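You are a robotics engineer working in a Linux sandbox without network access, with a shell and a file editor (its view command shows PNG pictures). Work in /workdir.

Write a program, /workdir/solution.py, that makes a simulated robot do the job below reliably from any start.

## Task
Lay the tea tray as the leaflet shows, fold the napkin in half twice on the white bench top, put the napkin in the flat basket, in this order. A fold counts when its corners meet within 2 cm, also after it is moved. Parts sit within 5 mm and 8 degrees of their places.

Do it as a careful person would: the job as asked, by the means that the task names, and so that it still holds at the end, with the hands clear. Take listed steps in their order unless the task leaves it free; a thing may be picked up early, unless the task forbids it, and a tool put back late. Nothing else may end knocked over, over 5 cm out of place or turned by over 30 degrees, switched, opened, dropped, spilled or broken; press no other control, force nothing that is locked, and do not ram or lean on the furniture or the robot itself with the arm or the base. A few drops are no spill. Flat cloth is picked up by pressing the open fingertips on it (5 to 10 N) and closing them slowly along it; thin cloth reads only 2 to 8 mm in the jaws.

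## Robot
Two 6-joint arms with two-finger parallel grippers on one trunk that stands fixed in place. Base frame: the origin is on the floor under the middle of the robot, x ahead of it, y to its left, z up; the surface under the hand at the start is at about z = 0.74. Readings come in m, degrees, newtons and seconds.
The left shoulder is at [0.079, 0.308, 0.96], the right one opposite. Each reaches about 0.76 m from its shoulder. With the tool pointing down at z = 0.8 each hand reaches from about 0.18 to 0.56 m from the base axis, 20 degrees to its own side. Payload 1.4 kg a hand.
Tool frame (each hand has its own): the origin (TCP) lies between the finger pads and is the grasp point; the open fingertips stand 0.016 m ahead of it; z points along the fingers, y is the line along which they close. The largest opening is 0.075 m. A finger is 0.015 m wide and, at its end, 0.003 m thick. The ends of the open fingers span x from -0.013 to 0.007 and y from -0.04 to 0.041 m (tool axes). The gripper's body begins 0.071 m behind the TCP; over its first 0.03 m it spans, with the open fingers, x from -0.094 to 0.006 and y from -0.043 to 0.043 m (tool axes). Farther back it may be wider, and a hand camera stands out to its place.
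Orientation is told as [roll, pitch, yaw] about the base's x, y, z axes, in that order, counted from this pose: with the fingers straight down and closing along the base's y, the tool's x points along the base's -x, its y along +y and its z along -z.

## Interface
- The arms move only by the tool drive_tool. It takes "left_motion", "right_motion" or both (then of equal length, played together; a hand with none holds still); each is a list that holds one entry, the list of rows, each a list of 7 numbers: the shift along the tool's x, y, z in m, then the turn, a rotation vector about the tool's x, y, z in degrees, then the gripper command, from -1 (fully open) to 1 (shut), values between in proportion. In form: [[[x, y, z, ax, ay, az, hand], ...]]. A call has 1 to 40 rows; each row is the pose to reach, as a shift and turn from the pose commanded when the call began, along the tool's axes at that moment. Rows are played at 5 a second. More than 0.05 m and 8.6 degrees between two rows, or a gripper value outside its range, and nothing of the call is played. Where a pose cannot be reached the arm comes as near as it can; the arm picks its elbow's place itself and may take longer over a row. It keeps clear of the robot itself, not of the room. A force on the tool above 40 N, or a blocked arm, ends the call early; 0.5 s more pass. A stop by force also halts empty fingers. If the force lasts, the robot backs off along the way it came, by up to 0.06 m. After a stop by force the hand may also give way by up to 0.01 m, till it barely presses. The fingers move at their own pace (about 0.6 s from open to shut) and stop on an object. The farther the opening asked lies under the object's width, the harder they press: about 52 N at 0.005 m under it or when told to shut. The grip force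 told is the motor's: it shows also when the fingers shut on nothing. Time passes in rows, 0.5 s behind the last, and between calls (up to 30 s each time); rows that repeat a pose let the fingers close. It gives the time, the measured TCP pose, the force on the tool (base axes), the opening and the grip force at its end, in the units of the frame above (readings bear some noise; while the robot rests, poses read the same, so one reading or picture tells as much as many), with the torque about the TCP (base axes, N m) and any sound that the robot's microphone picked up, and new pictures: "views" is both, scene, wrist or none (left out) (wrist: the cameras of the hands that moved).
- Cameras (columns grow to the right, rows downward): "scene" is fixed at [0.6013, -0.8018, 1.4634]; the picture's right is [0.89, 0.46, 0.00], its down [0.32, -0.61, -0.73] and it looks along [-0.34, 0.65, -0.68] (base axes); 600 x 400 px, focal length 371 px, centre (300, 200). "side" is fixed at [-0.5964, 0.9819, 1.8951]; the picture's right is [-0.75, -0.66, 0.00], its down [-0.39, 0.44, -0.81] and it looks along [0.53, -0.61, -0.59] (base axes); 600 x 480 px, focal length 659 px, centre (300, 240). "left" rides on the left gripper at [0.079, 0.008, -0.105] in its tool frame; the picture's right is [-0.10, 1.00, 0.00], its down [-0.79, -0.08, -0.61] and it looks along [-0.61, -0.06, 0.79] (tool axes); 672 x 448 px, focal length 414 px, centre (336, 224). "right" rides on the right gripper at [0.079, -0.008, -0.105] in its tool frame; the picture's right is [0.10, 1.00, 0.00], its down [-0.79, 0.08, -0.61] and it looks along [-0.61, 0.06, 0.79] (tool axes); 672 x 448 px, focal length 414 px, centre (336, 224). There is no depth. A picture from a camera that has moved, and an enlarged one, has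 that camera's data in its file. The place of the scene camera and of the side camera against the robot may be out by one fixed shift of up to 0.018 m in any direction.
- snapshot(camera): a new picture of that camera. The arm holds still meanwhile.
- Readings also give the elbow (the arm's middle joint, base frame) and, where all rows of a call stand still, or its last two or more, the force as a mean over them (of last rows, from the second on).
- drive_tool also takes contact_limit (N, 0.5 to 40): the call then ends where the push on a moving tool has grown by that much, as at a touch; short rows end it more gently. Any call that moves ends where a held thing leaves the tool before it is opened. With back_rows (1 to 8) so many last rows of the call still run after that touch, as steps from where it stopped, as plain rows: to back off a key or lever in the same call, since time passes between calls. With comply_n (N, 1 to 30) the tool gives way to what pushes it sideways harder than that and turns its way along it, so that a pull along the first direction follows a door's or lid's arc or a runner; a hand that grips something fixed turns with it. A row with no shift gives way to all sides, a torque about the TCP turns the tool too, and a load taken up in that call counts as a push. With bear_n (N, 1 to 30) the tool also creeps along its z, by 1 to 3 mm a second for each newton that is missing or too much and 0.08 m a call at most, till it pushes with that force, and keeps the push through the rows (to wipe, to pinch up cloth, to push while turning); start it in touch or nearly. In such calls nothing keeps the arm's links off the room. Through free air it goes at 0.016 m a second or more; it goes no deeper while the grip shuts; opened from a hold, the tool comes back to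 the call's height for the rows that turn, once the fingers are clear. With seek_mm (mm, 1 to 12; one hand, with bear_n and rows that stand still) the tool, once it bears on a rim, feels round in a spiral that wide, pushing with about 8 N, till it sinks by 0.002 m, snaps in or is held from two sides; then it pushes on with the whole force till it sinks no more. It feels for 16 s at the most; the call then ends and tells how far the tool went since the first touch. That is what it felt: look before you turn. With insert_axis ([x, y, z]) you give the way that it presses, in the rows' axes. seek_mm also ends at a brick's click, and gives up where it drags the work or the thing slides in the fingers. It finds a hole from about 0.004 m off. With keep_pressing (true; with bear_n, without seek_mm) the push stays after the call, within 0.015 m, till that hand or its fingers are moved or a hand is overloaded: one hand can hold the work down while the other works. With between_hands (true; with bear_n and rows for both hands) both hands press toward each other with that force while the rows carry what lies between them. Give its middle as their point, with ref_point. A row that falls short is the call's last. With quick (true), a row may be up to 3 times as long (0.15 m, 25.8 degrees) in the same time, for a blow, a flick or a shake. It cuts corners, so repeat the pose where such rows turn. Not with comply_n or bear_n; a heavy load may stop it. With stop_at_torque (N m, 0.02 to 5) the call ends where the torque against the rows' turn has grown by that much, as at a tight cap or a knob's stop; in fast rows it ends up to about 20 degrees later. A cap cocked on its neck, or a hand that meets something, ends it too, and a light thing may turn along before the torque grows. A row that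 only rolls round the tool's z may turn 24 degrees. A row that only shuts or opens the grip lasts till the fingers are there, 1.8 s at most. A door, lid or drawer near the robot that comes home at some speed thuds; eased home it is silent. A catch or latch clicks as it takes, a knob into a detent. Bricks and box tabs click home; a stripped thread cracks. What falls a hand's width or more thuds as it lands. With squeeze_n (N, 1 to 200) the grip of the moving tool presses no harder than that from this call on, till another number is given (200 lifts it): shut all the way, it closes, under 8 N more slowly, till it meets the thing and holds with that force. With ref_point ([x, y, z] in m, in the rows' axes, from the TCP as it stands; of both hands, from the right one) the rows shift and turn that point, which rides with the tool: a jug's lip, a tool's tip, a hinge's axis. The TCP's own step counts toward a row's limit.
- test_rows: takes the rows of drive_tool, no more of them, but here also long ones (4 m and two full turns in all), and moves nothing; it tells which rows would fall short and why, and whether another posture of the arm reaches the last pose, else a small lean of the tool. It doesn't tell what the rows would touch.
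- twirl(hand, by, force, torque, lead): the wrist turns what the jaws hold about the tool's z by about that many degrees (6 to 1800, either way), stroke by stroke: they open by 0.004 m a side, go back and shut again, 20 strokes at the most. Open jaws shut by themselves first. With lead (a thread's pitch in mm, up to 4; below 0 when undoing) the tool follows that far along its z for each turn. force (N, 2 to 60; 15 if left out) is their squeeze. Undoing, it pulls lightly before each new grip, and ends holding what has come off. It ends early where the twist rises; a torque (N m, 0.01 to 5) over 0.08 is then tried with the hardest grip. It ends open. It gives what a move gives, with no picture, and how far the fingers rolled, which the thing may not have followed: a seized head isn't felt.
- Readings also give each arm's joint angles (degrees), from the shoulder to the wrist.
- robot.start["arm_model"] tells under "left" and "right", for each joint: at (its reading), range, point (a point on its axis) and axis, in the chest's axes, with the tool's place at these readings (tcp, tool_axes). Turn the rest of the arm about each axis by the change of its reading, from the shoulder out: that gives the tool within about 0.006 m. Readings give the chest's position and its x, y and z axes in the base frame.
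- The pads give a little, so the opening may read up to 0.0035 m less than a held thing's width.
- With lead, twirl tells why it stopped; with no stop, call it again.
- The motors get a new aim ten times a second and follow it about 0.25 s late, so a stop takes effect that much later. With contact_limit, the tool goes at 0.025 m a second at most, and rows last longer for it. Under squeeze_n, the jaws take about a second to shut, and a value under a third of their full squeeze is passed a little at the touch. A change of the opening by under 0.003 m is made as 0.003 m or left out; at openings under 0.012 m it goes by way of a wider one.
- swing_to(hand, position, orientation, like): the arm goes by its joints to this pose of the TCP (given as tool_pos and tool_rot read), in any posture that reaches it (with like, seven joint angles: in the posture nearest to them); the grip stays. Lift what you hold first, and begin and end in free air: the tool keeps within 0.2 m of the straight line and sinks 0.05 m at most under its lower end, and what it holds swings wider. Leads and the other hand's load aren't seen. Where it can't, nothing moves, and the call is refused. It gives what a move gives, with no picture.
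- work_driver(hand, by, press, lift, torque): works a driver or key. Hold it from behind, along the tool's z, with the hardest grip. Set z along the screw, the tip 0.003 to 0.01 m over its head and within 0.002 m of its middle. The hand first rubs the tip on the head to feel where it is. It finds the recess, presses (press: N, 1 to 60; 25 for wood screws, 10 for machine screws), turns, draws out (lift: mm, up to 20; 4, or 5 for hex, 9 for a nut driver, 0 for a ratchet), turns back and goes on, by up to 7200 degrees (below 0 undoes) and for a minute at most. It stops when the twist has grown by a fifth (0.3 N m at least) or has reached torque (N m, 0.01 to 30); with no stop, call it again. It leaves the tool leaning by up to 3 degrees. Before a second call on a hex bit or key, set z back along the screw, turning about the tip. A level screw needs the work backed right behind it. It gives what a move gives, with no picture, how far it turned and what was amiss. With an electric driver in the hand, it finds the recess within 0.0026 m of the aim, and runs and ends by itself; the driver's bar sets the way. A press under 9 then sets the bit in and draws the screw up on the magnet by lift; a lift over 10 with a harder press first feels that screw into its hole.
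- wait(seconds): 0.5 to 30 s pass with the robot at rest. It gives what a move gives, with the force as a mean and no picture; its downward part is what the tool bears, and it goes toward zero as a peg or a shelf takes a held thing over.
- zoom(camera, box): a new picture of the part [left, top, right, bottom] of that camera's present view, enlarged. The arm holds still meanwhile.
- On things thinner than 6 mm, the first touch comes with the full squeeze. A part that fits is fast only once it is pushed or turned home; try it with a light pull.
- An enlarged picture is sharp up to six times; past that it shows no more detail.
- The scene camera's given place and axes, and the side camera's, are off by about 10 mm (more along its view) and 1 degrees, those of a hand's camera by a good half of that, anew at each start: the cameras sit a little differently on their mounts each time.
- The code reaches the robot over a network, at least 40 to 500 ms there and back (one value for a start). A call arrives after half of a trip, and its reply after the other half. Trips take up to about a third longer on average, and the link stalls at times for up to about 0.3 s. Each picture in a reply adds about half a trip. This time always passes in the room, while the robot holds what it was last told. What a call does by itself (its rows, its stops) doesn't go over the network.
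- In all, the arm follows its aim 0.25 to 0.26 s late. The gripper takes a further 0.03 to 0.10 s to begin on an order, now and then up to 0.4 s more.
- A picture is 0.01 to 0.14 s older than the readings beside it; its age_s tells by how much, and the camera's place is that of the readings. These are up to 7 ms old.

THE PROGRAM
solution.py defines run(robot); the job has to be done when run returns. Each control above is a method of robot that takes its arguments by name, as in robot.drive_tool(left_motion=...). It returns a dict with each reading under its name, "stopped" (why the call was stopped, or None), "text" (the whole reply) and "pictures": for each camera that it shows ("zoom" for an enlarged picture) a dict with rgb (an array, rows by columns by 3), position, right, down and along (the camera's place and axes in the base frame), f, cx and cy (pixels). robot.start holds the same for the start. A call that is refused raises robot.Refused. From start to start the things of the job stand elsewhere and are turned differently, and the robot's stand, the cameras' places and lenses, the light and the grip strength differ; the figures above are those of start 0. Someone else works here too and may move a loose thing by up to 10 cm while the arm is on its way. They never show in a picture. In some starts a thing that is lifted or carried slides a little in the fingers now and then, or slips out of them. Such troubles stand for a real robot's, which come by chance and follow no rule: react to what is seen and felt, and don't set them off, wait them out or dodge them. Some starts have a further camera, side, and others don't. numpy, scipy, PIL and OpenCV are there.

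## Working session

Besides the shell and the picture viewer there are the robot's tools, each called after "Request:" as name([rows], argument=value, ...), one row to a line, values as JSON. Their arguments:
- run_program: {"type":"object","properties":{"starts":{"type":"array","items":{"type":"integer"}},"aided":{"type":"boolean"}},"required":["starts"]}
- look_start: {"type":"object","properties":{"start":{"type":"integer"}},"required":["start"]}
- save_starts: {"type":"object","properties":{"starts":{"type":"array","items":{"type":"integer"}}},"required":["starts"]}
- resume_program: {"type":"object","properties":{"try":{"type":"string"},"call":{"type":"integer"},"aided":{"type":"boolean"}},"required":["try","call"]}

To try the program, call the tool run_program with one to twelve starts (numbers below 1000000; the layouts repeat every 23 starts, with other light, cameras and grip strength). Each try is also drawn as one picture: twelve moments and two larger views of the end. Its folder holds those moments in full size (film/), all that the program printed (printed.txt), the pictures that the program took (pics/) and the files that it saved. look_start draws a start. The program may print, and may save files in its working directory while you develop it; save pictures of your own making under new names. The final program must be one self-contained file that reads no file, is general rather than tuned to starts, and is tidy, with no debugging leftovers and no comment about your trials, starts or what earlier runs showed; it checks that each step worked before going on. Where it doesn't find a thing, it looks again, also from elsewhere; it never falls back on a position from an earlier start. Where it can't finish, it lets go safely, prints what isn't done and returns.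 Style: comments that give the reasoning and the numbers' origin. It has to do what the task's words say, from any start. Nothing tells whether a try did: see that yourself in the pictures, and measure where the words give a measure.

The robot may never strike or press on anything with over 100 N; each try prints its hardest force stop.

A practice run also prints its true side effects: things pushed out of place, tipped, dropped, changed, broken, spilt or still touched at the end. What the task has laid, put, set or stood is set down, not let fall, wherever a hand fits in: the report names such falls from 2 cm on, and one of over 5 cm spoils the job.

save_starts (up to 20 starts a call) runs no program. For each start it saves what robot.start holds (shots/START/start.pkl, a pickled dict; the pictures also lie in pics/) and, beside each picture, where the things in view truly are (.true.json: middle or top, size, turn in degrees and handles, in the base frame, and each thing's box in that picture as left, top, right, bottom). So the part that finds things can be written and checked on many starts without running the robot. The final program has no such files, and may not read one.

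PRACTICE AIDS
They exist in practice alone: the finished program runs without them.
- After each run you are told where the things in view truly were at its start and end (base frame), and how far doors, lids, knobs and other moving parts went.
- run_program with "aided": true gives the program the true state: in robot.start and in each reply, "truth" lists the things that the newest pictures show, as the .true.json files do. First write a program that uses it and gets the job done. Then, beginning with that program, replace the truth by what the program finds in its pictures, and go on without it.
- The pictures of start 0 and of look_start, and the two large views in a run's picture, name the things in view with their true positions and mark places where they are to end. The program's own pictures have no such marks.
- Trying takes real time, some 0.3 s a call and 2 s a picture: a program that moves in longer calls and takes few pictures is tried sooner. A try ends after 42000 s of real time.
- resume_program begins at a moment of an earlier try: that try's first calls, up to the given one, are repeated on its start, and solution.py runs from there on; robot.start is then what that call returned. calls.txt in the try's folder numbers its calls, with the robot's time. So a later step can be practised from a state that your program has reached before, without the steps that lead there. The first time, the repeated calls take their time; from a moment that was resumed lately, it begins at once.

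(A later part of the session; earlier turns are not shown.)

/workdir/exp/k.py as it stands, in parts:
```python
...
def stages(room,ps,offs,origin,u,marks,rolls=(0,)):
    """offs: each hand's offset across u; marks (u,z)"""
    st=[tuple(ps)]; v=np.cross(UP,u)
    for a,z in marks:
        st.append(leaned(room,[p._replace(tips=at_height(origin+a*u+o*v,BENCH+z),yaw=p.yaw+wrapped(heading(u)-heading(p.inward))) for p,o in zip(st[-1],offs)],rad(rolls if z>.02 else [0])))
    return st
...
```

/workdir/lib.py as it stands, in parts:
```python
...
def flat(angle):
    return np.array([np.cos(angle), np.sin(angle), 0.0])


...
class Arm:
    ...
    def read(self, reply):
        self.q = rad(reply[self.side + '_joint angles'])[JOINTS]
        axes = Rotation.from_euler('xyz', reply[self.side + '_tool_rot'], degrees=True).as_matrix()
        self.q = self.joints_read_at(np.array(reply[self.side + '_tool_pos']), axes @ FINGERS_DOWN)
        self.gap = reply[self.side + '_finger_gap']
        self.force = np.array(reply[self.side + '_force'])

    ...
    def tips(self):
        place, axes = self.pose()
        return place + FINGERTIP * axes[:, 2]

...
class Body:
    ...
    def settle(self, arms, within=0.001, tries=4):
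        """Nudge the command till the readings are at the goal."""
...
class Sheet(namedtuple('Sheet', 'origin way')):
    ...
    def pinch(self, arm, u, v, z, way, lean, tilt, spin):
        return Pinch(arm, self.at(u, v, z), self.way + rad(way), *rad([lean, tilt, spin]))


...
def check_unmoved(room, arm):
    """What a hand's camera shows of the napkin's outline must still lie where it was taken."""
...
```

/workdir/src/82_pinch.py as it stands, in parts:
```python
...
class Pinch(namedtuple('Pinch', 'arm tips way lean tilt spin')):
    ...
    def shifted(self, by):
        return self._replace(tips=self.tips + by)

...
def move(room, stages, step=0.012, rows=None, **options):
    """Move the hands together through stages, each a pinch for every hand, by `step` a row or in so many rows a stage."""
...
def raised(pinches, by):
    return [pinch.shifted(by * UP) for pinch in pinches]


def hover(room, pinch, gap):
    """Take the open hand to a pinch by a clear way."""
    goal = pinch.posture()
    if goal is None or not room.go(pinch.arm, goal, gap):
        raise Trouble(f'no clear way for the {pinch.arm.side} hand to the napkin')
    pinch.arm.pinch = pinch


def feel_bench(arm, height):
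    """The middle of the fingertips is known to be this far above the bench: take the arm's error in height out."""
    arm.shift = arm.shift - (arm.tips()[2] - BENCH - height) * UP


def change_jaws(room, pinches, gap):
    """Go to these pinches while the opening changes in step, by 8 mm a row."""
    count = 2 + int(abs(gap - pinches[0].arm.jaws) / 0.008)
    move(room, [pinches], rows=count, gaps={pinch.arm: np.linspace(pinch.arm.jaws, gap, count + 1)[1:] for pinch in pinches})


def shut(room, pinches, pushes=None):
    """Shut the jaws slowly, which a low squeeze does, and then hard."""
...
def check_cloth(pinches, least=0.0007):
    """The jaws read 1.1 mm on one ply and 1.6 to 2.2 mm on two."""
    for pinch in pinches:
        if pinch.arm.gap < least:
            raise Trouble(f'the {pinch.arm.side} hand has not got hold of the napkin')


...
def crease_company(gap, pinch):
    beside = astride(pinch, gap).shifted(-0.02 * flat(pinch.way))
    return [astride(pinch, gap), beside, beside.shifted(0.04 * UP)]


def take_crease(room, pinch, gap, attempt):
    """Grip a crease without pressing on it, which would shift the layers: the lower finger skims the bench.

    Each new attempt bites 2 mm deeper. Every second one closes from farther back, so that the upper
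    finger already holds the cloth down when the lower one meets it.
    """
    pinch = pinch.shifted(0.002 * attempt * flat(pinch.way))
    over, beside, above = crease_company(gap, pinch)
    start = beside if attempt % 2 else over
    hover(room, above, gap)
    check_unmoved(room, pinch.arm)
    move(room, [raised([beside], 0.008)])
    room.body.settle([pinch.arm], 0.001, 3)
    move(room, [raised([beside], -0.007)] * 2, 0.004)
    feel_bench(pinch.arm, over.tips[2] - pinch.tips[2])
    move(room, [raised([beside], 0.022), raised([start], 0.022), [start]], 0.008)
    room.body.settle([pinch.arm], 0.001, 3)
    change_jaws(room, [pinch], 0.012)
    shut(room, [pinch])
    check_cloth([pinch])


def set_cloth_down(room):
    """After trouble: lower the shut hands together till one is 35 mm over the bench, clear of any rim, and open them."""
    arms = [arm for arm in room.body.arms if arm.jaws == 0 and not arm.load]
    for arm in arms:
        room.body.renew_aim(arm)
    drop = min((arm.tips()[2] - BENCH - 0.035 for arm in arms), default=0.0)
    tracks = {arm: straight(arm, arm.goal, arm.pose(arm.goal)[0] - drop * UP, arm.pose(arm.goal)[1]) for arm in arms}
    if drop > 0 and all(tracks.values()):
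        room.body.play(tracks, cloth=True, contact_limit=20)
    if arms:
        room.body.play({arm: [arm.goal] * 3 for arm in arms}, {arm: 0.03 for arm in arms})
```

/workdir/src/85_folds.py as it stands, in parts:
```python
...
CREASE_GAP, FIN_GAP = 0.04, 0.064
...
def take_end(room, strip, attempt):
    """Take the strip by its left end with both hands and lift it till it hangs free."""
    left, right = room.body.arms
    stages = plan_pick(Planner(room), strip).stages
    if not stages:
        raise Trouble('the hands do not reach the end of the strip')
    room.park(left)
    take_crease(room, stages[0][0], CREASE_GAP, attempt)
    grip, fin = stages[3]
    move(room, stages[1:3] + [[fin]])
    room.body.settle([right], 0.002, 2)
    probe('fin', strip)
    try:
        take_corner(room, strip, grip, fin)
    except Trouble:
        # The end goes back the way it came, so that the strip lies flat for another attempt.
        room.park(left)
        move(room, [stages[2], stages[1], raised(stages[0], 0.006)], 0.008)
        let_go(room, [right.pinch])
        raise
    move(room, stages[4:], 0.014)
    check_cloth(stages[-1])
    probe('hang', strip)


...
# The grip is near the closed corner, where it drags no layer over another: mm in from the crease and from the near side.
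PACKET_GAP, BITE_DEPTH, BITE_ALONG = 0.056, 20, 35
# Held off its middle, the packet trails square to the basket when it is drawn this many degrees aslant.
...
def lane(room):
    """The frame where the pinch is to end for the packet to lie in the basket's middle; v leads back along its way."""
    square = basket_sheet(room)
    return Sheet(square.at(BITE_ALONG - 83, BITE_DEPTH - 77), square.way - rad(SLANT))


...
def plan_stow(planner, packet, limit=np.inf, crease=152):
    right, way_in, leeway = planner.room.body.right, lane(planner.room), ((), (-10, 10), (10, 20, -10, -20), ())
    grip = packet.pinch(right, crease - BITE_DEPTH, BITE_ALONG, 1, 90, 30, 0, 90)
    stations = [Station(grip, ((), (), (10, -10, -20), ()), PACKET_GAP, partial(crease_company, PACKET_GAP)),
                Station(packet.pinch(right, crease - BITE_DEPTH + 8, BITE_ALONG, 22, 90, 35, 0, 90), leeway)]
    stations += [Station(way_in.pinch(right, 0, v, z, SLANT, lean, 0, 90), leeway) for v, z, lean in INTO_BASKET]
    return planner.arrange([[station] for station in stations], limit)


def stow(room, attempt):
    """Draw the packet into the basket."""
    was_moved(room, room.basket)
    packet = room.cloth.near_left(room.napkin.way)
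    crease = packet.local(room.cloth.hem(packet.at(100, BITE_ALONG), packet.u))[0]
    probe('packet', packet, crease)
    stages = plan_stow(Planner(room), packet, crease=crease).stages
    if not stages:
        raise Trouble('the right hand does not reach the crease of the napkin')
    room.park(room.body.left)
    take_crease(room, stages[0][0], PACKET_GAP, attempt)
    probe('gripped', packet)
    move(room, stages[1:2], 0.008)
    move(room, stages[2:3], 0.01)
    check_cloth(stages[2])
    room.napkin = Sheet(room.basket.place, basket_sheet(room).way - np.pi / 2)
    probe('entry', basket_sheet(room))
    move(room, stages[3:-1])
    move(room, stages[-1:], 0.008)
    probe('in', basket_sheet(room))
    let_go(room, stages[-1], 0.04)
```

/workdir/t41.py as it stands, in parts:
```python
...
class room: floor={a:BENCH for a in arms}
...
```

View /workdir/v/a.png

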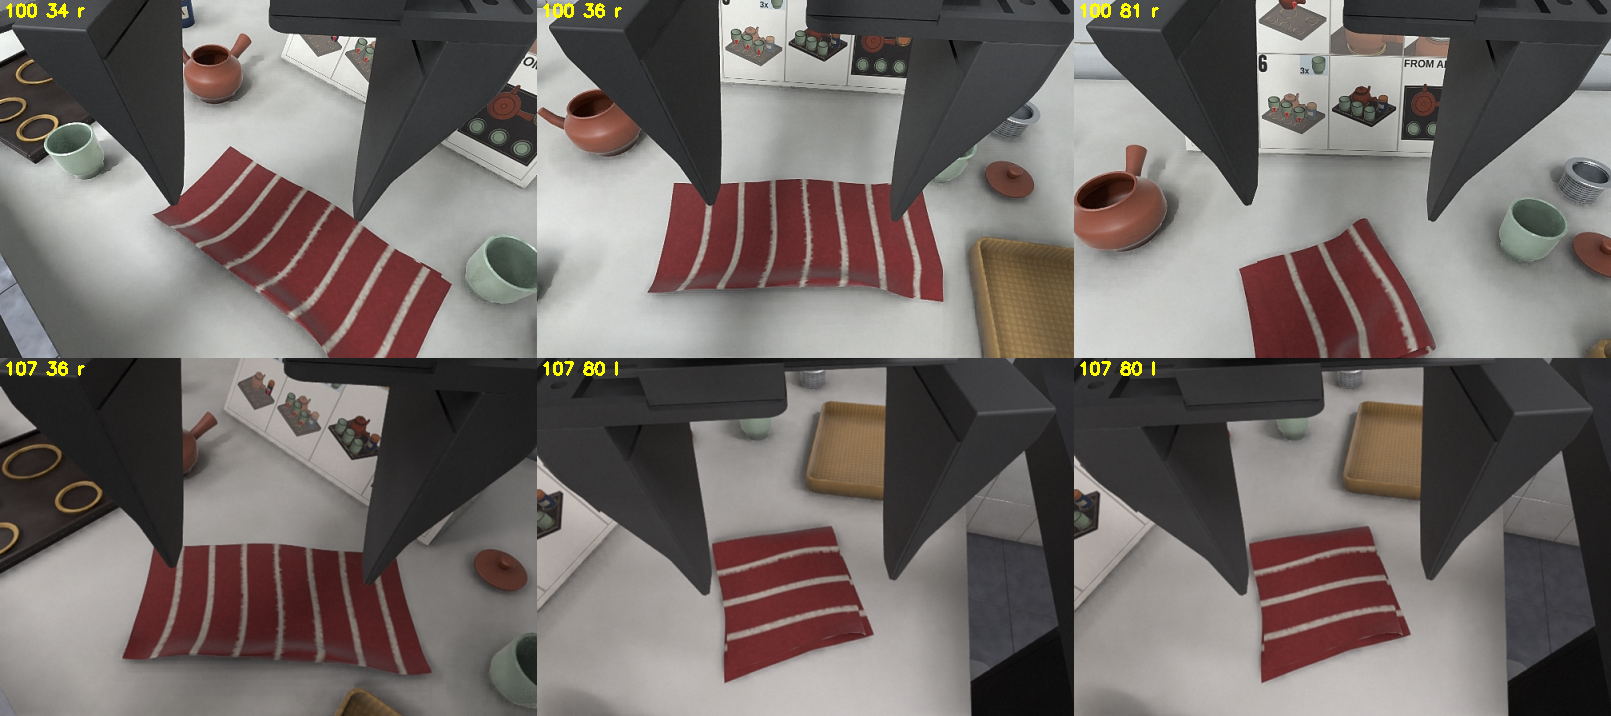

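```bash
cd /workdir; python3 - <<'E'
s=open('src/82_pinch.py').read()
a=s.index('def take_crease'); b=s.index('def set_cloth_down')
s=s[:a]+'''def take_crease(room, pinch, gap, run_up):
    """Grip a crease without pressing on it, which would shift the layers: the lower finger skims the bench.

    With `run_up` the hand advances as it shuts, so that the upper finger comes nearly straight down
    and does not drag the top layer of a crease that stands high.
    """
    over, beside, above = crease_company(gap, pinch)
    hover(room, above, gap)
    check_unmoved(room, pinch.arm)
    move(room, [raised([beside], 0.008)])
    room.body.settle([pinch.arm], 0.001, 3)
    move(room, [raised([beside], -0.007)] * 2, 0.004)
    feel_bench(pinch.arm, over.tips[2] - pinch.tips[2])
    way_in = [raised([beside], 0.005), raised([beside], 0.002)] if run_up else [*(raised([one], 0.022) for one in (beside, over)), [over]]
    move(room, way_in, 0.008)
    room.body.settle([pinch.arm], 0.001, 3)
    change_jaws(room, [pinch], 0.012)
    shut(room, [pinch])
    check_cloth([pinch])


def deeper(pinch, attempt):
    """Each new attempt at a crease bites 3 mm deeper."""
    return pinch.shifted(0.003 * attempt * flat(pinch.way))


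'''+s[b:]
open('src/82_pinch.py','w').write(s)
s=open('src/85_folds.py').read()
s=s.replace("take_crease(room, stages[0][0], CREASE_GAP, attempt)","take_crease(room, deeper(stages[0][0], attempt), CREASE_GAP, run_up=attempt % 2)")
s=s.replace("take_crease(room, stages[0][0], PACKET_GAP, attempt)","take_crease(room, deeper(stages[0][0], attempt), PACKET_GAP, run_up=True)")
s=s.replace("PACKET_GAP, BITE_DEPTH, BITE_ALONG = 0.056, 20, 35","PACKET_GAP, BITE_DEPTH, BITE_ALONG = 0.064, 15, 40")
s=s.replace("BITE_ALONG, 1, 90, 30, 0, 90)","BITE_ALONG, 1, 90, 35, 0, 90)")
s=s.replace("BITE_DEPTH - 77","BITE_DEPTH - 79")
open('src/85_folds.py','w').write(s)
E
cat src/60_survey.py src/70_tray.py
```

```text
# ---------------------------------------------------------------- the survey

WORK_AREA = (0.19, -0.80), (0.86, 0.74)
# Looks over the left half of the bench, mirrored for the right: spot (x, y), yaw, tilt, distance.
# The first four cover it; the others see it from elsewhere.
OVERVIEW = [(0.32, 0.33, 0, 0, 0.38), (0.52, 0.50, 10, 12, 0.40), (0.54, 0.16, -10, 12, 0.40), (0.66, 0.34, 0, 22, 0.42),
            (0.36, 0.14, -40, 5, 0.38), (0.36, 0.54, 40, 5, 0.38), (0.58, 0.26, -45, 18, 0.40),
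            (0.58, 0.46, 45, 18, 0.40), (0.62, 0.02, -20, 25, 0.40), (0.66, 0.62, 25, 25, 0.42)]
# Looks at a landmark (yaw, tilt, distance) that turn the wrist's three joints enough to tell their errors apart.
ROUND_LOOKS = [(0, 0, 0.34), (70, 0, 0.33), (-70, 0, 0.33), (40, 12, 0.35), (-40, 12, 0.35), (100, 10, 0.33),
               (-100, 10, 0.33)]
SIDE_LOOKS = [(45, 15, 0.42), (80, 20, 0.45), (110, 20, 0.45)]


def overview(room, arm, looks):
    views = (room.peer(arm, np.array([x, arm.sign * y, BENCH]), arm.sign * yaw, tilt, distance)
             for x, y, yaw, tilt, distance in looks)
    return [view for view in views if view]


def looks_everywhere(room, looks):
    views = []
    for arm in room.body.arms:
        room.park(room.body.other(arm))
        views += overview(room, arm, looks)
    return views


def looks_at(room, spot, swings, tilt, distance):
    """Pictures of a spot by the nearer hand, from these directions off its straight way there, each when asked for."""
    arm = min(room.body.arms, key=lambda arm: arm.bearing(spot)[1])
    room.park(room.body.other(arm))
    ahead = np.degrees(arm.bearing(spot)[0])
    yield from filter(None, (room.peer(arm, spot, ahead + swing, tilt, distance) for swing in swings))


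def sightings_of(landmark, views, turned=15):
    """What these views tell of a landmark that is known only roughly, if they show enough of it."""
    found = []
    for view in views:
        score, seen = landmark.search(view, np.degrees(landmark.yaw) + np.arange(-turned, turned + 1, 5))
        try:
            if score > 0.45:
                found.append(seen.sight(view)._replace(landmark=landmark))
        except Trouble:
            pass
    return found


def was_moved(room, landmark):
    """Look whether someone has moved the tray or the basket; if so, note where it is now, with what stands on it."""
    for view in looks_at(room, landmark.place, (0, 45, -45, 90, -90), 0, 0.36):
        for sighting in sightings_of(landmark, [view.without(room.parts)], 40):
            axes = view.axes @ sighting.seen.axes.T
            place, yaw = view.place - axes @ sighting.seen.place, heading(axes[:, 0])
            trace('LANDMARK', type(landmark).__name__, ((place - landmark.place) * 1e3).round(1), round(np.degrees(wrapped(yaw - landmark.yaw)), 1))
            if apart(place, landmark.place) < 0.008 and abs(wrapped(yaw - landmark.yaw)) < rad(3):
                return False
            before, riders = copy(landmark), [part for part in room.parts if not off_tray(room, part.place)]
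            landmark.__init__(*place[:2], yaw)
            for part in riders if landmark is room.tray else ():
                part.place = landmark.place + landmark.axes @ before.local(part.place)
                part.axes = landmark.axes @ before.axes.T @ part.axes
            return True
    trace('LANDMARK unseen')
    return False


def calibrate(room, arm, kind, worst):
    """Find the landmark on an arm's side of the bench and calibrate the arm by it; gives it and the views taken.

    A sighting that misfits by over 3 times its expected error is left out; over `worst`, the landmark has moved.
    """
    room.park(room.body.other(arm))
    views = []
    for looks in (OVERVIEW[:4], OVERVIEW[4:]):
        views += overview(room, arm, looks)
        score, landmark = max((kind.search(view) for view in views), key=lambda match: match[0])
        if score > 0.62:
            break
    if score < 0.5:
        raise Trouble(f'the {kind.__name__.lower()} is not to be seen')
    close = [view for view in (room.peer(arm, landmark.place, *look) for look in ROUND_LOOKS) if view]
    # The tray ties the second arm into the first one's frame.
    across_bench = [view for view in (room.peer(arm, room.tray.place, *look) for look in SIDE_LOOKS if room.tray) if view]
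    views += close + across_bench
    find_mount(arm, views)
    for view in views:
        view.recalibrate()
    sightings = sightings_of(landmark, close) + sightings_of(room.tray, across_bench)
    while len(sightings) >= 3:
        misfits = fit_arm(arm, sightings, [landmark])
        trace('calibrate', arm.side, len(close), len(across_bench), misfits.round(1))
        if misfits.max() < 3:
            for view in views:
                view.recalibrate()
            return landmark, views
        if misfits.max() > worst:
            break
        del sightings[misfits.argmax()]
    raise Trouble(f'the {arm.side} arm could not be calibrated')


def find_parts(room, views):
    """Find the seven parts, looking again from elsewhere if one is not seen twice over."""
    for looks in (OVERVIEW[4:], OVERVIEW[:4], ()):
        # The teapot comes first, as bits of it look like its lid.
        parts = []
        for kind, count in ((TEAPOT, 1), (TIN, 1), (CUP, 3), (LID, 1), (STRAINER, 1)):
            parts += agreed_parts(kind, views, *WORK_AREA, BENCH, parts)[:count]
        if len(parts) == 7 and min(part.score for part in parts) > 0.55:
            break
        views = views + looks_everywhere(room, looks)
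    if len(parts) < 7:
        raise Trouble('not all parts of the tea set are to be seen')
    room.parts, room.unknown = parts, 0.0
    tin = parts[1]
    for view in views:
        seek_label(room, tin, view)


def seek_label(room, tin, view):
    """Unless the tin's turn is known, learn what this view tells of it."""
    if view and not room.label_known and view.inside(view.pixels(tin.middle)):
        seen = tin.fitted(view, standing(TIN), room.others(tin))
        if seen.score > 0.7:
            room.note_label(seen, view, room.others(tin))
            tin.axes = seen.axes


def calibrate_both(room):
    """Calibrate both arms in one frame; gives the views taken."""
    for worst in (8, 8, np.inf):
        try:
            room.tray = room.basket = None
            room.tray, left_views = calibrate(room, room.body.left, Tray, worst)
            room.basket, right_views = calibrate(room, room.body.right, Basket, worst)
            if was_moved(room, room.tray):
                raise Trouble('the tray, which ties the arms together, was moved meanwhile')
            return left_views + right_views
        except Trouble as trouble:
            print(f'Trying again: {trouble}.')
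    raise Trouble('the arms could not be calibrated')


def survey(room):
    """Calibrate the arms and find everything on the bench."""
    for arm in room.body.arms:
        room.body.renew_aim(arm)
    views = calibrate_both(room)
    room.leaflet = Leaflet.search(views)
    find_parts(room, views)
    with suppress(Trouble):
        room.napkin = Sheet(Cloth(room, views[:4] + [view for view in views if view.arm is room.body.right][:4], BENCH).middle, 0.0)
# ---------------------------------------------------------------- laying the tray

# Where a part belongs: on a ring of the tray, or at `offset` from the foot of its `host`, the teapot.
# `turned` parts must also face the way the tray does. It waits `hover` above that and is let go at `drop`.
Seat = namedtuple('Seat', 'ring turned host offset hover drop', defaults=(0, False, None, 0, 0.028, 0.0))
Hold = namedtuple('Hold', 'cost axes')
Hop = namedtuple('Hop', 'cost arm pick_axes spot put_axes')

YAWS = rad(np.arange(0, 360, 15))
TILTS = (0, 8, 16, 24, 32, 40, 46, 52, 58, 64)
# Seen at a slant, an error in height shows as one in place; so a part is seated by a steep hand.
STEEP_TILTS = TILTS[:4]
HOVER = 0.065
CARRY_STEP = 0.028
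# How far a part may sit off in the fingers (ahead, sideways, up): the jaws centre it, but it can swing between them.
IN_HAND = np.array([0.004, 0.001, 0.004, 0.02, 0.06, 0.05])


def seat_pose(room, part, seat):
    """The part as it is to stand in the end."""
    place = seat.host.place + seat.offset if seat.host else room.tray.ring(seat.ring)
    return Part(part.kind, place, room.tray.axes if seat.turned else about_z(part.yaw))


def grip_place(part, axes):
    return part.at(part.kind.grip.height * UP) - part.kind.grip.ahead * axes[:, 2]


def open_for(part, margin=0.012):
    return min(FULL_GAP, part.kind.grip.width + 2 * margin)


def holds(room, arm, part, pose, tilts, gap, near=(), rise=0.0):
    """The ways in which an arm can hold a part at a pose and `rise` above it, by tilt and yaw in the part's frame."""
    kept = room.parts
    room.parts = room.others(part) + [pose]
    clearance = room.gauge(arm, [pose, *near], alone=True)
    room.parts = kept
    found = {}
    for tilt, (index, yaw) in product(tilts, enumerate(YAWS)):
        axes = hand_axes(pose.yaw + yaw, rad(tilt))
        place = grip_place(pose, axes)
        there = arm.solve(place, axes)
        before = None if there is None else arm.solve(place - HOVER * axes[:, 2], axes, there)
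        if before is None or rise and arm.solve(place + rise * UP, axes, there) is None:
            continue
        space = min(clearance(q, gap) for q in (there, (there + before) / 2, before))
        if space > 0.003:
            slack = min(np.minimum(q - arm.low, arm.high - q).min() for q in (there, before))
            found[tilt, index] = Hold(tilt / 30 + 150 * max(0, 0.016 - space) + 8 * max(0, 0.25 - slack)
                                      + 2 * max(0, EASY_ELBOW - there[2]) + 0.15 * abs(there[5]), axes)
    return found


def best_hop(room, arm, part, picks, spot, tilts, turned, near=()):
    """The best way to take the part to a spot with one of these holds, or None."""
    puts = holds(room, arm, part, spot, sorted({tilt for tilt, _ in picks} & set(tilts)), open_for(part, 0.005), near, 0.05)
    hops = [Hop(pick.cost + put.cost + 0.1 * abs(turn_of(put.axes @ pick.axes.T)[2]), arm, pick.axes, spot, put.axes)
            for (tilt, yaw), pick in picks.items() for (put_tilt, put_yaw), put in puts.items()
            if tilt == put_tilt and (yaw == put_yaw or not turned)]
    return min(hops, key=lambda hop: hop.cost, default=None)


def free_spots(room, part, arm):
    """Places on the bench where a part can wait for the left hand, the handiest first."""
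    spots = np.insert(grid_over([0.29, -0.16], [0.54, 0.6], 0.03).reshape(-1, 2), 2, BENCH, axis=1)
    space = np.min([np.linalg.norm((spots - other.place)[:, :2], axis=1) - other.kind.shape.radius
                    for other in room.others(part)]
                   + [(abs(thing.local(spots)[:, :2]) - half).max(axis=1)
                      for thing, half in ((room.tray, TRAY_HALF), (room.basket, BASKET_HALF))], axis=0) - part.kind.shape.radius
    carry = np.linalg.norm(spots - part.place, axis=1)
    reach = np.array([[one.bearing(spot)[1] for one in (room.body.left, arm)] for spot in spots])
    cost = carry + 6 * np.maximum(reach - [0.42, 0.52], 0).sum(axis=1) + 10 * np.maximum(0.08 - space, 0)
    return [spots[i] for i in np.argsort(cost) if space[i] > 0.03 and carry[i] > 0.05]


def plan_hop(room, part, seat):
    """The next move of a part (None if there is none), and whether it ends in the seat or only on the way there."""
    if off_tray(room, part.place):
        part.place = at_height(part.place, BENCH)
    # At the low knob of the lid, a greater tilt than 46 degrees brings the hand's camera down to the bench.
    tilts = [tilt for tilt in TILTS if tilt <= 46 or part.kind is not LID]
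    picks = {arm: holds(room, arm, part, part, tilts, open_for(part), hosts(room, seat)) for arm in room.body.arms}
    goal = seat_pose(room, part, seat)
    hops = [best_hop(room, arm, part, picks[arm], goal, STEEP_TILTS, seat.turned, hosts(room, seat)) for arm in picks]
    hops = [hop for hop in hops if hop]
    if hops and min(hop.cost for hop in hops) < 4.5:
        return min(hops, key=lambda hop: hop.cost), True
    for arm in sorted(picks, key=lambda arm: min((hold.cost for hold in picks[arm].values()), default=np.inf)):
        for place in free_spots(room, part, arm)[:24:4] if picks[arm] else ():
            hop = best_hop(room, arm, part, picks[arm], Part(part.kind, place, about_z(part.yaw)), TILTS, False)
            if hop:
                return hop, False
    return (hops[0], True) if hops else (None, False)


def hosts(room, seat):
    """The parts that something in this seat rests on."""
    return [part for part in room.parts if seat.host and part.kind in (TEAPOT, STRAINER)
            and apart(part.place, seat.host.place) < 0.01]


def glide(room, arm, place, axes, step=0.015, **options):
    """Move the hand in a straight line."""
    track = straight(arm, arm.goal, place, axes)
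    if track is None:
        raise Trouble(f'the {arm.side} arm does not reach that far')
    room.follow(arm, track, step, **options)


def set_jaws(room, arm, gap, **options):
    room.body.play({arm: [arm.goal] * 2}, {arm: gap}, **options)


def as_seen(room, part):
    """What shows of a part, and the parts that may hide it: on the teapot just its top, which nothing hides."""
    if part.place[2] < TRAY_FLOOR + 0.015:
        return part, room.others(part)
    return Part(FLANGE if part.kind is STRAINER else part.kind, part.place, part.axes), []


def look_at(room, view, part, shift, height):
    """Correct a standing part's place by a fresh picture; False if it is not about there."""
    shown, others = as_seen(room, part)
    seen = shown.fitted(view, standing(part.kind, shift, height), others, reach=shift)
    if seen.score < 0.7:
        found = search_parts(part.kind, view, part.place - 0.045, part.place + 0.045, part.place[2], others)
        seen = max(found + [seen], key=lambda one: one.score)
    trace('look', part.kind.name, round(seen.score, 2), ((seen.place - part.place) * 1e3).round(1))
    # Seen from low down, the lid's dome mirrors the bench, and half of its outline is lost.
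    if seen.score < (0.3 if part.kind is LID else 0.5):
        return False
    if part.kind is TIN:
        seen.axes = part.axes
        room.label_known &= apart(seen.place, part.place) < 0.012
        room.note_label(seen, view, others)
    part.become(seen)
    return True


def find_again(room, part):
    """Look for a part: where it should be, then round that place, then all over the bench and the tray."""
    room.unknown = 0.08
    try:
        near = looks_at(room, part.middle, (0, 45, -45), 5, 0.3)
        views = list(islice(near, 1))
        if views and look_at(room, views[0], part, 0.012, 0.004):
            return
        room.label_known &= part.kind is not TIN
        levels = (*WORK_AREA, BENCH), (room.tray.place - 0.16, room.tray.place + 0.16, TRAY_FLOOR)
        for looks in (None, OVERVIEW[:4], OVERVIEW[4:]):
            views += looks_everywhere(room, looks) if looks else near
            found = [one for level in levels for one in agreed_parts(part.kind, views, *level, room.others(part))]
            if found and max(one.score for one in found) > 0.55:
                part.become(max(found, key=lambda one: one.score))
                return
    finally:
        room.unknown = 0.0
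    raise Trouble(f'the {part.kind.name} is not to be seen')


def find_label(room, tin):
    """Look at the tin from its sides till an edge of the label is seen."""
    if not room.label_known:
        for view in looks_at(room, tin.middle, (60, -60, 0, 100, -100), 20, 0.24):
            seek_label(room, tin, view)
            if room.label_known:
                break


def pick_up(room, part, hop):
    """Take a part and lift it a little; False if it turns out to stand elsewhere."""
    arm, axes, gap, planned = hop.arm, hop.pick_axes, open_for(part), part.place
    room.park(room.body.other(arm))
    hover = arm.solve(grip_place(part, axes) - HOVER * axes[:, 2], axes)
    if hover is None or not room.go(arm, hover, gap, [part]):
        raise Trouble(f'no clear way to the {part.kind.name}')
    if not look_at(room, room.body.look(arm), part, 0.012, 0.004):
        raise Trouble(f'the {part.kind.name} is not where it was')
    if apart(part.place, planned) > 0.025:
        return False
    glide(room, arm, grip_place(part, axes) - 0.035 * axes[:, 2], axes)
    room.body.settle([arm], 0.0015, 2)
    planned = part.place
    if not look_at(room, room.body.look(arm), part, 0.006, 0.003) or apart(part.place, planned) > 0.01:
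        raise Trouble(f'the {part.kind.name} is not where it was')
    glide(room, arm, grip_place(part, axes), axes, 0.006)
    room.body.settle([arm], 0.001, 3)
    set_jaws(room, arm, 0.0, squeeze_n=part.kind.grip.squeeze)
    place, axes = arm.pose()
    trace('grip', part.kind.name, arm.gap, ((place - grip_place(part, axes)) * 1e3).round(1))
    # The jaws have drawn the part to their middle.
    part.place = part.place + axes[:, 1] * (axes[:, 1] @ (place - grip_place(part, axes)))
    arm.load, arm.held = part, ((part.place - place) @ axes, axes.T @ part.axes)
    arm.way_back = hop._replace(spot=copy(part), put_axes=hop.pick_axes)
    check_grip(arm)
    room.follow(arm, lifted(arm, arm.goal, place[2] + Seat().hover), 0.012)
    return True


def check_grip(arm):
    """The pads give by up to 3.5 mm, so the opening reads that much under the width."""
    if not -0.007 < arm.gap - arm.load.kind.grip.width < 0.003:
        raise Trouble(f'the {arm.load.kind.name} is not in the fingers')


def carried(arm, q=None):
    place, axes = arm.pose(q)
    return Part(arm.load.kind, place + axes @ arm.held[0], axes @ arm.held[1])


def look_at_load(room, arm):
    """Measure how the part sits in the fingers, as it may have slid; gives the picture."""
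    check_grip(arm)
    view, expected = room.body.look(arm), carried(arm)
    leeway = IN_HAND * [1, 1, 1, 1, 1, 1 if expected.kind is TEAPOT else 0.02]
    frame = about_z(heading(arm.pose()[1][:, 1]) - np.pi / 2)
    seen = expected.fitted(view, leeway, reach=0.004, frame=frame)
    if seen.score < 0.8:
        seen = max(seen, expected.fitted(view, 3 * leeway, reach=0.012, frame=frame), key=lambda one: one.score)
    trace('load', round(seen.score, 2), ((seen.place - expected.place) * 1e3).round(1),
          np.degrees(turn_of(seen.axes @ expected.axes.T)).round(1))
    if seen.score > 0.45:
        if seen.kind is TIN:
            room.note_label(seen, view)
        place, axes = arm.pose(view.q)
        arm.held = (seen.place - place) @ axes, axes.T @ seen.axes
    arm.load.become(carried(arm))
    return view


def hand_for(arm, place, axes, yaw=None):
    """The tool pose, near these axes, that has the held part upright at a place (and facing `yaw`)."""
    lean = cross(axes @ arm.held[1][:, 2], UP)
    axes = turn(lean) @ axes
    if yaw is not None:
        axes = about_z(wrapped(yaw - heading(axes @ arm.held[1][:, 0]))) @ axes
    return place - axes @ arm.held[0], axes


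def seat_in(room, view, part, seat):
    """Where this picture shows the seat, which takes the arm's remaining error out; None if it does not tell."""
    if seat.host:
        covers = [Part(FLANGE, other.place) for other in hosts(room, seat) if other.kind is STRAINER and other is not part]
        seen = seat.host.fitted(view, standing(TEAPOT, 0.005, 0.0015), [part, *covers], reach=0.005)
        trace('host', round(seen.score, 2), ((seen.place - seat.host.place) * 1e3).round(1))
        return seen.place + seat.offset if seen.score > 0.3 else None
    for shown in (view.without(room.parts, 1), view):
        with suppress(Trouble):
            seen = room.tray.sight(shown, np.array([0.005, 0.005, 0.0015, 0.005, 0.005, 0.008])).seen
            place = view.place + view.axes @ seen.axes.T @ (room.tray.local(room.tray.ring(seat.ring)) - seen.place)
            trace('ring', ((place - room.tray.ring(seat.ring)) * 1e3).round(1), '' if shown is not view else 'bare')
            return place
    trace('ring unseen')
    return None


def put_down(room, part, hop, seat, must_see=False):
    """Carry the held part low over the bench to a spot, or to its seat, and set it down there."""
    arm, place, axes = hop.arm, hop.spot.place, hop.put_axes
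    yaw = hop.spot.yaw if seat and seat.turned else None
    hover, drop = (seat.hover, seat.drop) if seat else (Seat().hover, 0.0)
    look_at_load(room, arm)
    goal = arm.solve(*hand_for(arm, place + hover * UP, axes, yaw))
    track = None if goal is None else room.route(arm, goal, arm.gap)
    if not track:
        raise Trouble(f'no clear way for the {part.kind.name}')
    room.follow(arm, track, CARRY_STEP)
    # Over a seat the hand looks, comes nearer, and looks again.
    for height in (hover - 0.007 if seat.host else 0.010,) * 2 if seat else (0.010,):
        view = look_at_load(room, arm)
        seen = seat and seat_in(room, view, part, seat)
        place = place if seen is None else seen
        glide(room, arm, *hand_for(arm, place + height * UP, axes, yaw))
        room.body.settle([arm], 0.0008, 3)
    if must_see and place is hop.spot.place:
        raise Trouble(f'the place of the {part.kind.name} is not to be seen')
    trace('before', ((carried(arm).place - place) * 1e3).round(1))
    # The joints' friction leads the hand astray on the way down, so it is set right once more just short of the end.
    glide(room, arm, *hand_for(arm, place + (drop + 0.004) * UP, axes, yaw), 0.005)
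    room.body.settle([arm], 0.0008, 2)
    glide(room, arm, *hand_for(arm, place + drop * UP, axes, yaw), 0.004)
    trace('down', ((carried(arm).place - place) * 1e3).round(1), arm.force)
    release(room, arm, hop.spot.place[2])


def release(room, arm, level):
    """Open the fingers a little and draw them off the part, which then stands on that level."""
    part, (place, axes) = arm.load, arm.pose(arm.goal)
    part.become(Part(part.kind, at_height(carried(arm).place, level), about_z(carried(arm).yaw)))
    set_jaws(room, arm, open_for(part, 0.005))
    arm.load = None
    glide(room, arm, place - HOVER * axes[:, 2], axes)


def sits_right(room, part, seat, views, share):
    """Whether the first of these pictures that shows part and seat has it within a share of the task's tolerance."""
    for view in views:
        goal = seat_in(room, view, part, seat)
        if goal is not None:
            break
    else:
        raise Trouble(f'the place of the {part.kind.name} is not to be seen')
    shown, others = as_seen(room, part)
    lean = 0.04 if seat.host else 1e-3
    seen = Part(shown.kind, goal, part.axes).fitted(
        view, np.array([0.005, 0.005, 0.001, lean, lean, 0.1 if part.kind is TEAPOT else 1e-3]), others, reach=0.005)
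    if seen.score < 0.4:
        trace('CHECK', part.kind.name, round(seen.score, 2))
        raise Trouble(f'the {part.kind.name} is not in its place')
    part.become(Part(part.kind, seat_pose(room, part, seat).place + seen.place - goal, about_z(seen.yaw)))
    if part.kind is TIN:
        room.label_known = False
        seek_label(room, part, view)
        find_label(room, part)
    off, lean = apart(seen.place, goal), np.degrees(np.arccos(min(1.0, seen.axes[2, 2])))
    askew = abs(np.degrees(wrapped(part.yaw - room.tray.yaw))) * seat.turned
    trace('CHECK', part.kind.name, round(seen.score, 2), ((seen.place - goal) * 1e3).round(1), round(lean, 1), round(askew, 1))
    # The task allows 5 mm and 8 degrees. The teapot's neck centres what lies level in it.
    return max(off / 0.005, lean / 8, askew / 8) < (0.9 if seat.host else share)


def put_back(room, arm):
    """Return a held part to where it was taken from or, failing that, set it down where it is."""
    try:
        put_down(room, arm.load, arm.way_back, None)
    except Trouble:
        if arm.load:
            foot, (place, axes) = carried(arm).place, arm.pose()
            level = TRAY_FLOOR if (abs(room.tray.local(foot)[:2]) < TRAY_HALF).all() else BENCH
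            with suppress(Trouble):
                if arm.gap > 0.5 * arm.load.kind.grip.width:
                    glide(room, arm, place - (foot[2] - level) * UP, axes, 0.005, contact_limit=18)
            release(room, arm, level)


def back_off(room):
    """After trouble: set down what is still held, and draw both hands up."""
    for arm in room.body.arms:
        room.body.renew_aim(arm)
        if arm.load:
            put_back(room, arm)
        room.follow(arm, lifted(arm, arm.goal, BENCH + 0.13), 0.02)


def draw_near(room, part):
    """Hook the shut fingers over the lid's knob and draw it toward the robot.

    With its camera to one side the hand can lean farther, and so reach farther, than it can for a grip.
    """
    arm = min(room.body.arms, key=lambda arm: arm.bearing(part.place)[1])
    way, clearance = arm.bearing(part.place)[0], room.gauge(arm, [part], alone=True, touching=True)
    # With the fingertips here, the lower finger's back rests on the knob's far edge, 10 mm from its end.
    hook = 0.017 * flat(way) + 0.025 * UP
    for lean, spin in product((58, 62, 66, 70), (90, -90)) if part.kind is LID else ():
        pinch = Pinch(arm, part.place + hook, way, rad(lean), 0.0, rad(spin))
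        q = pinch.posture()
        if q is not None and q[2] > TIGHT_ELBOW and clearance(q, 0.0) > 0.002:
            break
    else:
        raise Trouble(f'no hand can get hold of the {part.kind.name}')
    room.park(room.body.other(arm))
    hover(room, pinch.backed(0.06), 0.04)
    room.body.settle([arm], 0.002, 2)
    if not look_at(room, room.body.look(arm), part, 0.012, 0.004):
        raise Trouble('the lid is not where it was')
    pinch = pinch._replace(tips=part.place + hook)
    change_jaws(room, [pinch.backed(0.04).shifted(0.012 * UP)], 0.0)
    move(room, [raised([pinch], 0.012)], 0.008)
    room.body.settle([arm], 0.0015, 3)
    move(room, [[pinch]], 0.004)
    move(room, [[pinch]], rows=5, pushes={arm: np.linspace(0.5, 2.5, 5)})
    trace('hook', lean, (arm.tips() - pinch.tips) * 1e3, arm.force, np.degrees(arm.q[2]))
    move(room, [[pinch.shifted(-0.06 * flat(way))]], 0.005, pushes={arm: 2.5})
    trace('drawn', (arm.tips() - arm.pinch.tips) * 1e3, arm.force)
    move(room, [[arm.pinch]], rows=5, pushes={arm: np.linspace(2, 0, 5)})
    move(room, [raised([arm.pinch], 0.03)], 0.008)
    part.place = part.place - 0.055 * flat(way)


def bring(room, part, seat):
    """Move a part to its seat, hop by hop, till a picture shows it sitting right."""
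    seatings, troubles, lost, views = 0, 0, False, []
    for _ in range(14):
        try:
            if lost:
                back_off(room)
                was_moved(room, room.tray)
                find_again(room, part)
            lost = False
            if np.linalg.norm(part.place - seat_pose(room, part, seat).place) < 0.012:
                seatings += 1
                views = chain(views, looks_at(room, part.middle, (0, 50, -50), 0, 0.24))
                if sits_right(room, part, seat, views, min(0.55 + 0.12 * seatings, 0.9)):
                    return
            if part.kind is TIN:
                find_label(room, part)
            hop, final = plan_hop(room, part, seat)
            if not hop:
                draw_near(room, part)
                lost = True
                continue
            trace('HOP', part.kind.name, hop.arm.side, final, round(hop.cost, 1), hop.spot.place.round(3),
                  [(int(np.degrees(heading(a[:, 1]))) - 90, int(np.degrees(np.arccos(-a[2, 2])) + .5)) for a in (hop.pick_axes, hop.put_axes)])
            views = []
            if pick_up(room, part, hop):
                # A seat that does not show may have been moved; after trouble the tray has just been looked at.
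                put_down(room, part, hop, seat if final else None, final and not troubles)
                views = [room.body.look(hop.arm)] if final else []
        except Trouble as trouble:
            print(f'Trying again: {trouble}.')
            troubles, lost, views = troubles + 1, True, []
            if troubles > 5:
                break
    raise Trouble(f'the {part.kind.name} could not be put in its place')


def lay_tray(room):
    """The leaflet's steps: teapot, strainer, lid, tin, and the three cups."""
    teapot, tin, *cups, lid, strainer = room.parts
    bring(room, teapot, Seat(0, turned=True))
    # The flange (35 mm up) rests on the neck (66 mm); the fingertips reach 8 mm below it.
    bring(room, strainer, Seat(host=teapot, offset=0.031 * UP, hover=0.046, drop=0.009))
    # The lid's rim (6 mm up) rests on the flange's top (36.5 mm).
    bring(room, lid, Seat(host=teapot, offset=strainer.place - teapot.place + 0.0305 * UP, hover=0.02))
    bring(room, tin, Seat(1, turned=True))
    # From the left to the right, so that no cup has to be carried over another.
    cups.sort(key=lambda cup: -cup.place[1])
    for cup, ring in zip(cups, sorted((2, 3, 4), key=lambda ring: -room.tray.ring(ring)[1])):
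        bring(room, cup, Seat(ring))
```

```bash
cd /workdir; for s in 208 213; do echo "== $s"; cut -c1-150 runs/042_start$s/trace.txt | head -120; done
```

```text
== 208
0 ===== survey clock 0 real 0
25 calibrate left 7 0 [1.3,1.1,1.2,1.1,1.2,1.1,1.6]
54 calibrate right 7 3 [1.3,0.6,1.9,1.3,2.1,1.2,1.6,3.7,3.6,3.2]
54 calibrate right 7 3 [1.1,0.6,1.5,1.2,1.6,0.9,1.4,4.2,3.7]
54 calibrate right 7 3 [1.,0.8,1.3,1.,1.1,0.7,1.1,4.2]
54 calibrate right 7 3 [1.,1.1,1.1,1.,0.8,0.9,1.]
57 LANDMARK Tray [3.1,0.4,1.] -0.1
57 leaflet 0.5737957 [0.728,0.015,0.74]
57 ===== tray clock 143 real 1158
57 HOP teapot left False 2.7 [0.35,0.05,0.74] [(-34, 24), (-34, 24)]
59 look teapot 0.88 [-2.4,-3.6,0.7]
62 look teapot 0.86 [-0.2,0.5,-0.3]
67 grip teapot 0.0578 [0.9,0.8,3.3]
69 load 0.83 [-0.,-1.,0.6] [-0.1,-0.6,-0.1]
71 load 0.91 [2.6,-3.2,0.7] [-2.2,-3.2,-0.3]
75 before [-0.,0.9,9.4]
79 down [0.1,0.5,2.8] [-1.7,1.4,1.3]
81 HOP teapot left True 1.2 [0.38,0.339,0.748] [(39, 0), (-79, 0)]
83 look teapot 0.88 [0.5,2.2,1.8]
87 look teapot 0.93 [-0.8,-0.8,0.4]
92 grip teapot 0.0581 [0.7,-0.6,1.4]
94 load 0.96 [-1.2,-0.9,0.1] [-0.2,0.6,0.3]
96 load 0.97 [-0.7,-0.5,0.7] [-0.1,0.2,-0.2]
96 ring [-8.1,-4.2,-1.4] 
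101 load 0.97 [-0.9,-0.3,0.4] [0.1,-0.,-0.1]
101 ring [-8.2,-5.3,-1.3] 
105 before [0.8,-0.3,10.2]
108 down [-0.7,0.4,1.3] [1.6,-0.3,1.9]
111 ring [-8.,-4.1,-0.9] 
111 CHECK teapot 0.95 [-2.,-1.4,2.] 0.0 0.4
111 HOP strainer right False 2.1 [0.32,-0.01,0.74] [(-15, 16), (45, 16)]
114 look strainer 0.95 [2.,3.3,-2.6]
118 look strainer 0.94 [0.7,-1.7,0.6]
123 grip strainer 0.0578 [1.8,-0.7,4.]
125 load 0.8 [10.3,-3.6,5.8] [-4.4,-12.4,-0.]
127 load 0.71 [-0.,-1.2,0.9] [0.9,0.5,-0.]
131 before [-0.3,-0.1,8.2]
135 down [0.3,0.7,3.] [0.7,-0.1,3.9]
137 HOP strainer left True 0.7 [0.378,0.338,0.781] [(-15, 0), (0, 0)]
140 look strainer 0.81 [1.5,-15.6,3.3]
144 look strainer 0.94 [-0.7,-0.2,-0.5]
149 grip strainer 0.0578 [-2.5,4.2,-2.4]
151 load 0.93 [1.2,-1.8,-0.6] [-0.9,-0.2,-0.]
153 load 0.86 [0.5,-1.1,-1.3] [-0.3,-1.1,-0.]
153 host 0.85 [-6.4,-2.,-1.4]
158 load 0.85 [2.1,-0.3,-2.8] [-0.5,-2.4,0.]
158 host 0.84 [-6.5,-2.4,-1.3]
160 before [-0.1,0.,38.5]
164 down [-2.6,-0.5,8.9] [-2.1,-0.2,0.6]
167 host 0.94 [-7.2,-2.8,-0.7]
167 CHECK strainer 1.0 [2.2,-0.2,-0.3] 0.4 0.0
167 HOP lid right False 0.9 [0.32,-0.01,0.74] [(14, 0), (29, 0)]
170 look lid 1.0 [1.5,3.2,-2.9]
173 look lid 0.97 [0.6,0.5,-0.3]
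178 grip lid 0.0148 [0.4,-0.8,-0.4]
180 load 1.0 [-0.1,-0.1,0.6] [0.4,-0.9,-0.]
182 load 1.0 [0.7,-0.8,1.3] [-0.2,0.2,0.]
186 before [-0.1,0.,10.2]
190 down [1.1,0.4,2.6] [0.3,1.4,2.2]
192 HOP lid left True 0.9 [0.381,0.338,0.811] [(-45, 0), (-45, 0)]
195 look lid 0.94 [1.3,-12.,5.3]
198 look lid 1.0 [0.5,-0.3,-0.4]
203 grip lid 0.0148 [0.3,-0.5,-0.2]
205 load 1.0 [-2.2,-0.6,-0.6] [-0.5,0.2,-0.]
207 load 0.94 [-1.2,-0.9,-0.3] [-0.2,0.5,0.]
207 host 0.87 [-7.6,-2.1,-1.8]
210 load 0.79 [-0.6,-0.7,-0.] [-0.4,0.1,-0.]
210 host 0.91 [-7.3,-3.9,-1.8]
214 before [-1.3,0.3,12.4]
218 down [-0.7,0.3,0.7] [3.6,0.4,1.8]
221 host 0.93 [-7.4,-4.1,-0.6]
221 CHECK lid 0.84 [-0.9,-1.4,0.4] 2.3 0.0
231 HOP tin left True 2.3 [0.389,0.219,0.748] [(-247, 0), (-79, 0)]
233 look tin 0.7 [-4.3,-0.5,-1.8]
236 look tin 0.79 [-1.6,1.4,0.4]
241 grip tin 0.0441 [-1.5,1.4,-0.1]
243 load 0.87 [-0.7,-0.5,0.6] [0.5,0.4,0.]
245 load 0.88 [-0.7,-0.3,-0.2] [0.4,0.2,0.]
245 ring [-17.8,-8.4,-1.2] 
250 load 0.99 [-1.,-0.6,0.5] [0.1,0.4,0.]
250 ring [-17.4,-6.5,0.4] 
254 before [-0.5,0.,10.1]
258 down [2.3,-0.8,1.2] [1.9,-2.,1.4]
261 HOP tin left True 0.6 [0.389,0.219,0.748] [(-49, 0), (-49, 0)]
263 look tin 0.89 [-1.2,-0.1,0.6]
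267 look tin 0.95 [-0.4,-0.1,-0.4]
272 grip tin 0.0441 [1.9,-1.4,-0.6]
274 load 0.95 [-0.,-1.8,-0.1] [-0.3,-0.3,0.]
276 load 0.95 [-0.9,-1.,0.2] [-0.1,-0.,0.]
276 ring [-16.9,-6.1,-1.8] 
281 load 0.95 [-1.1,-0.9,0.5] [-0.1,0.1,-0.]
281 ring [-17.3,-5.3,0.6] 
285 before [2.5,-1.1,11.8]
289 down [1.5,-0.3,0.9] [0.9,-1.,0.7]
292 HOP tin left True 0.7 [0.389,0.219,0.748] [(-64, 0), (-64, 0)]
294 look tin 0.84 [-1.9,-2.4,0.5]
297 look tin 0.85 [-0.6,-0.1,-0.1]
302 grip tin 0.0441 [2.,-0.3,2.7]
304 load 0.95 [-0.4,-0.9,-0.] [-0.3,-0.3,0.]
306 load 0.87 [-0.5,-0.9,-2.5] [-0.,-0.1,0.]
306 ring [-17.,-5.8,-1.3] 
311 load 0.94 [-1.3,-0.5,0.4] [-0.1,0.3,-0.]
311 ring [-17.4,-6.7,-2.] 
313 before [0.3,0.8,10.3]
317 down [2.4,-1.6,2.2] [-1.5,1.,2.1]
320 HOP tin left True 0.6 [0.389,0.219,0.748] [(-49, 0), (-49, 0)]
322 look tin 0.92 [0.1,1.1,0.3]
326 look tin 0.92 [-0.5,-1.8,-0.4]
329 grip tin 0.0441 [-0.1,1.8,-1.9]
331 load 0.93 [-1.1,0.2,0.3] [0.1,-0.3,0.]
333 load 0.94 [-0.9,-0.1,0.1] [-0.,0.1,0.]
333 ring [-16.7,-3.7,2.2] 
338 load 0.94 [-0.6,-0.9,0.2] [-0.2,0.2,-0.]
338 ring [-16.8,-4.8,1.1] 
342 before [-2.6,1.1,9.2]
345 down [0.5,0.1,0.1] [0.7,-0.2,0.9]
348 HOP tin left True 0.7 [0.389,0.219,0.748] [(-64, 0), (-64, 0)]
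350 look tin 0.74 [-1.4,-1.5,0.5]
352 look tin 0.84 [-0.6,0.1,0.4]
357 grip tin 0.0441 [2.2,-0.,2.9]
== 213
0 ===== survey clock 0 real 0
25 calibrate left 7 0 [0.8,1.1,1.3,0.7,1.1,1.8,1.1]
54 calibrate right 7 3 [0.9,0.7,1.4,0.9,1.3,0.9,1.2,1.3,1.,0.9]
57 LANDMARK Tray [1.1,0.7,0.5] -0.1
57 leaflet 0.52996856 [0.664,0.16,0.74]
57 ===== tray clock 128 real 464
57 HOP teapot left True 1.7 [0.286,0.428,0.748] [(-90, 0), (43, 0)]
59 look teapot 0.86 [-8.5,-4.8,-3.2]
63 look teapot 0.91 [-0.1,0.8,0.5]
68 grip teapot 0.0585 [0.6,0.1,0.6]
70 load 0.86 [0.3,-0.6,0.6] [-1.,-0.1,-0.2]
72 load 0.97 [-1.3,-0.5,0.4] [0.1,0.7,-0.1]
72 ring [0.1,2.3,-0.] 
76 load 0.96 [-0.3,-0.8,0.2] [-0.1,0.1,0.1]
76 ring [0.3,2.,0.2] 
80 before [0.3,-0.4,9.7]
84 down [1.4,1.7,0.7] [0.5,0.7,1.4]
87 ring [0.2,2.5,0.4] 
87 CHECK teapot 0.96 [1.9,0.4,0.9] 0.0 0.2
87 HOP strainer right False 1.6 [0.35,0.02,0.74] [(-1, 16), (44, 16)]
90 look strainer 0.84 [-1.6,3.6,-3.9]
92 look strainer 0.85 [-0.7,-0.4,0.]
95 grip strainer 0.0573 [0.4,1.8,-3.3]
97 load 0.8 [0.9,-0.2,-0.2] [-0.3,-0.8,-0.]
99 load 0.98 [0.7,-0.1,0.3] [0.3,0.1,-0.]
103 before [1.4,0.8,9.6]
107 down [0.3,0.4,2.3] [-0.5,-0.9,1.8]
109 HOP strainer left True 0.7 [0.287,0.428,0.78] [(-30, 0), (0, 0)]
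112 look strainer 0.88 [-7.2,-12.1,2.3]
115 look strainer 0.97 [0.,-0.1,-0.9]
120 grip strainer 0.0576 [-1.5,1.5,-1.1]
122 load 1.0 [0.5,-1.5,1.] [-0.8,-0.2,-0.]
124 load 0.42 [0.4,-0.5,-0.1] [-0.,-0.4,-0.]
124 host 0.96 [1.1,0.4,-0.2]
129 load 0.37 [0.,-0.6,-0.1] [-0.2,-0.4,-0.]
129 host 0.97 [1.3,0.8,-0.]
133 before [0.6,-1.4,39.1]
137 down [0.3,0.,10.7] [-0.1,-0.7,1.4]
140 host 0.91 [1.9,-1.7,1.]
140 CHECK strainer 0.24
140 PRINT Trying again: the strainer is not in its place. ['bring1821', 'sits_right1737']
146 LANDMARK Tray [1.1,1.7,1.] 0.2
148 look strainer 0.2 [2.7,-9.3,0.5]
195 PRINT Trying again: the strainer is not to be seen. ['bring1816', 'find_again1586']
202 LANDMARK Tray [1.1,1.4,0.9] -0.1
204 look strainer 0.41 [1.7,0.5,1.1]
251 PRINT Trying again: the strainer is not to be seen. ['bring1816', 'find_again1586']
258 LANDMARK Tray [1.6,1.1,0.6] -0.1
260 look strainer 0.38 [1.7,0.3,1.3]
307 PRINT Trying again: the strainer is not to be seen. ['bring1816', 'find_again1586']
314 LANDMARK Tray [1.1,1.2,0.5] -0.1
316 look strainer 0.42 [2.,0.1,0.5]
363 PRINT Trying again: the strainer is not to be seen. ['bring1816', 'find_again1586']
370 LANDMARK Tray [1.3,1.1,0.7] -0.1
372 look strainer 0.21 [5.4,-8.2,0.5]
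419 PRINT Trying again: the strainer is not to be seen. ['bring1816', 'find_again1586']
419 PRINT Giving up: the strainer could not be put in its place. ['run2637', 'g2745', 'lay_tray1850', 'bring1842']
419 PRINT Not done: laying the tea tray, folding the napkin twice, putting the napkin in the basket. 
424 basket [170,-134,0] [-132,-166,0] [-170,134,1] [132,166,0] at [-57,297,1] MAX 432 74.7 75.0 
424 ===== end clock 822 real 2899
```

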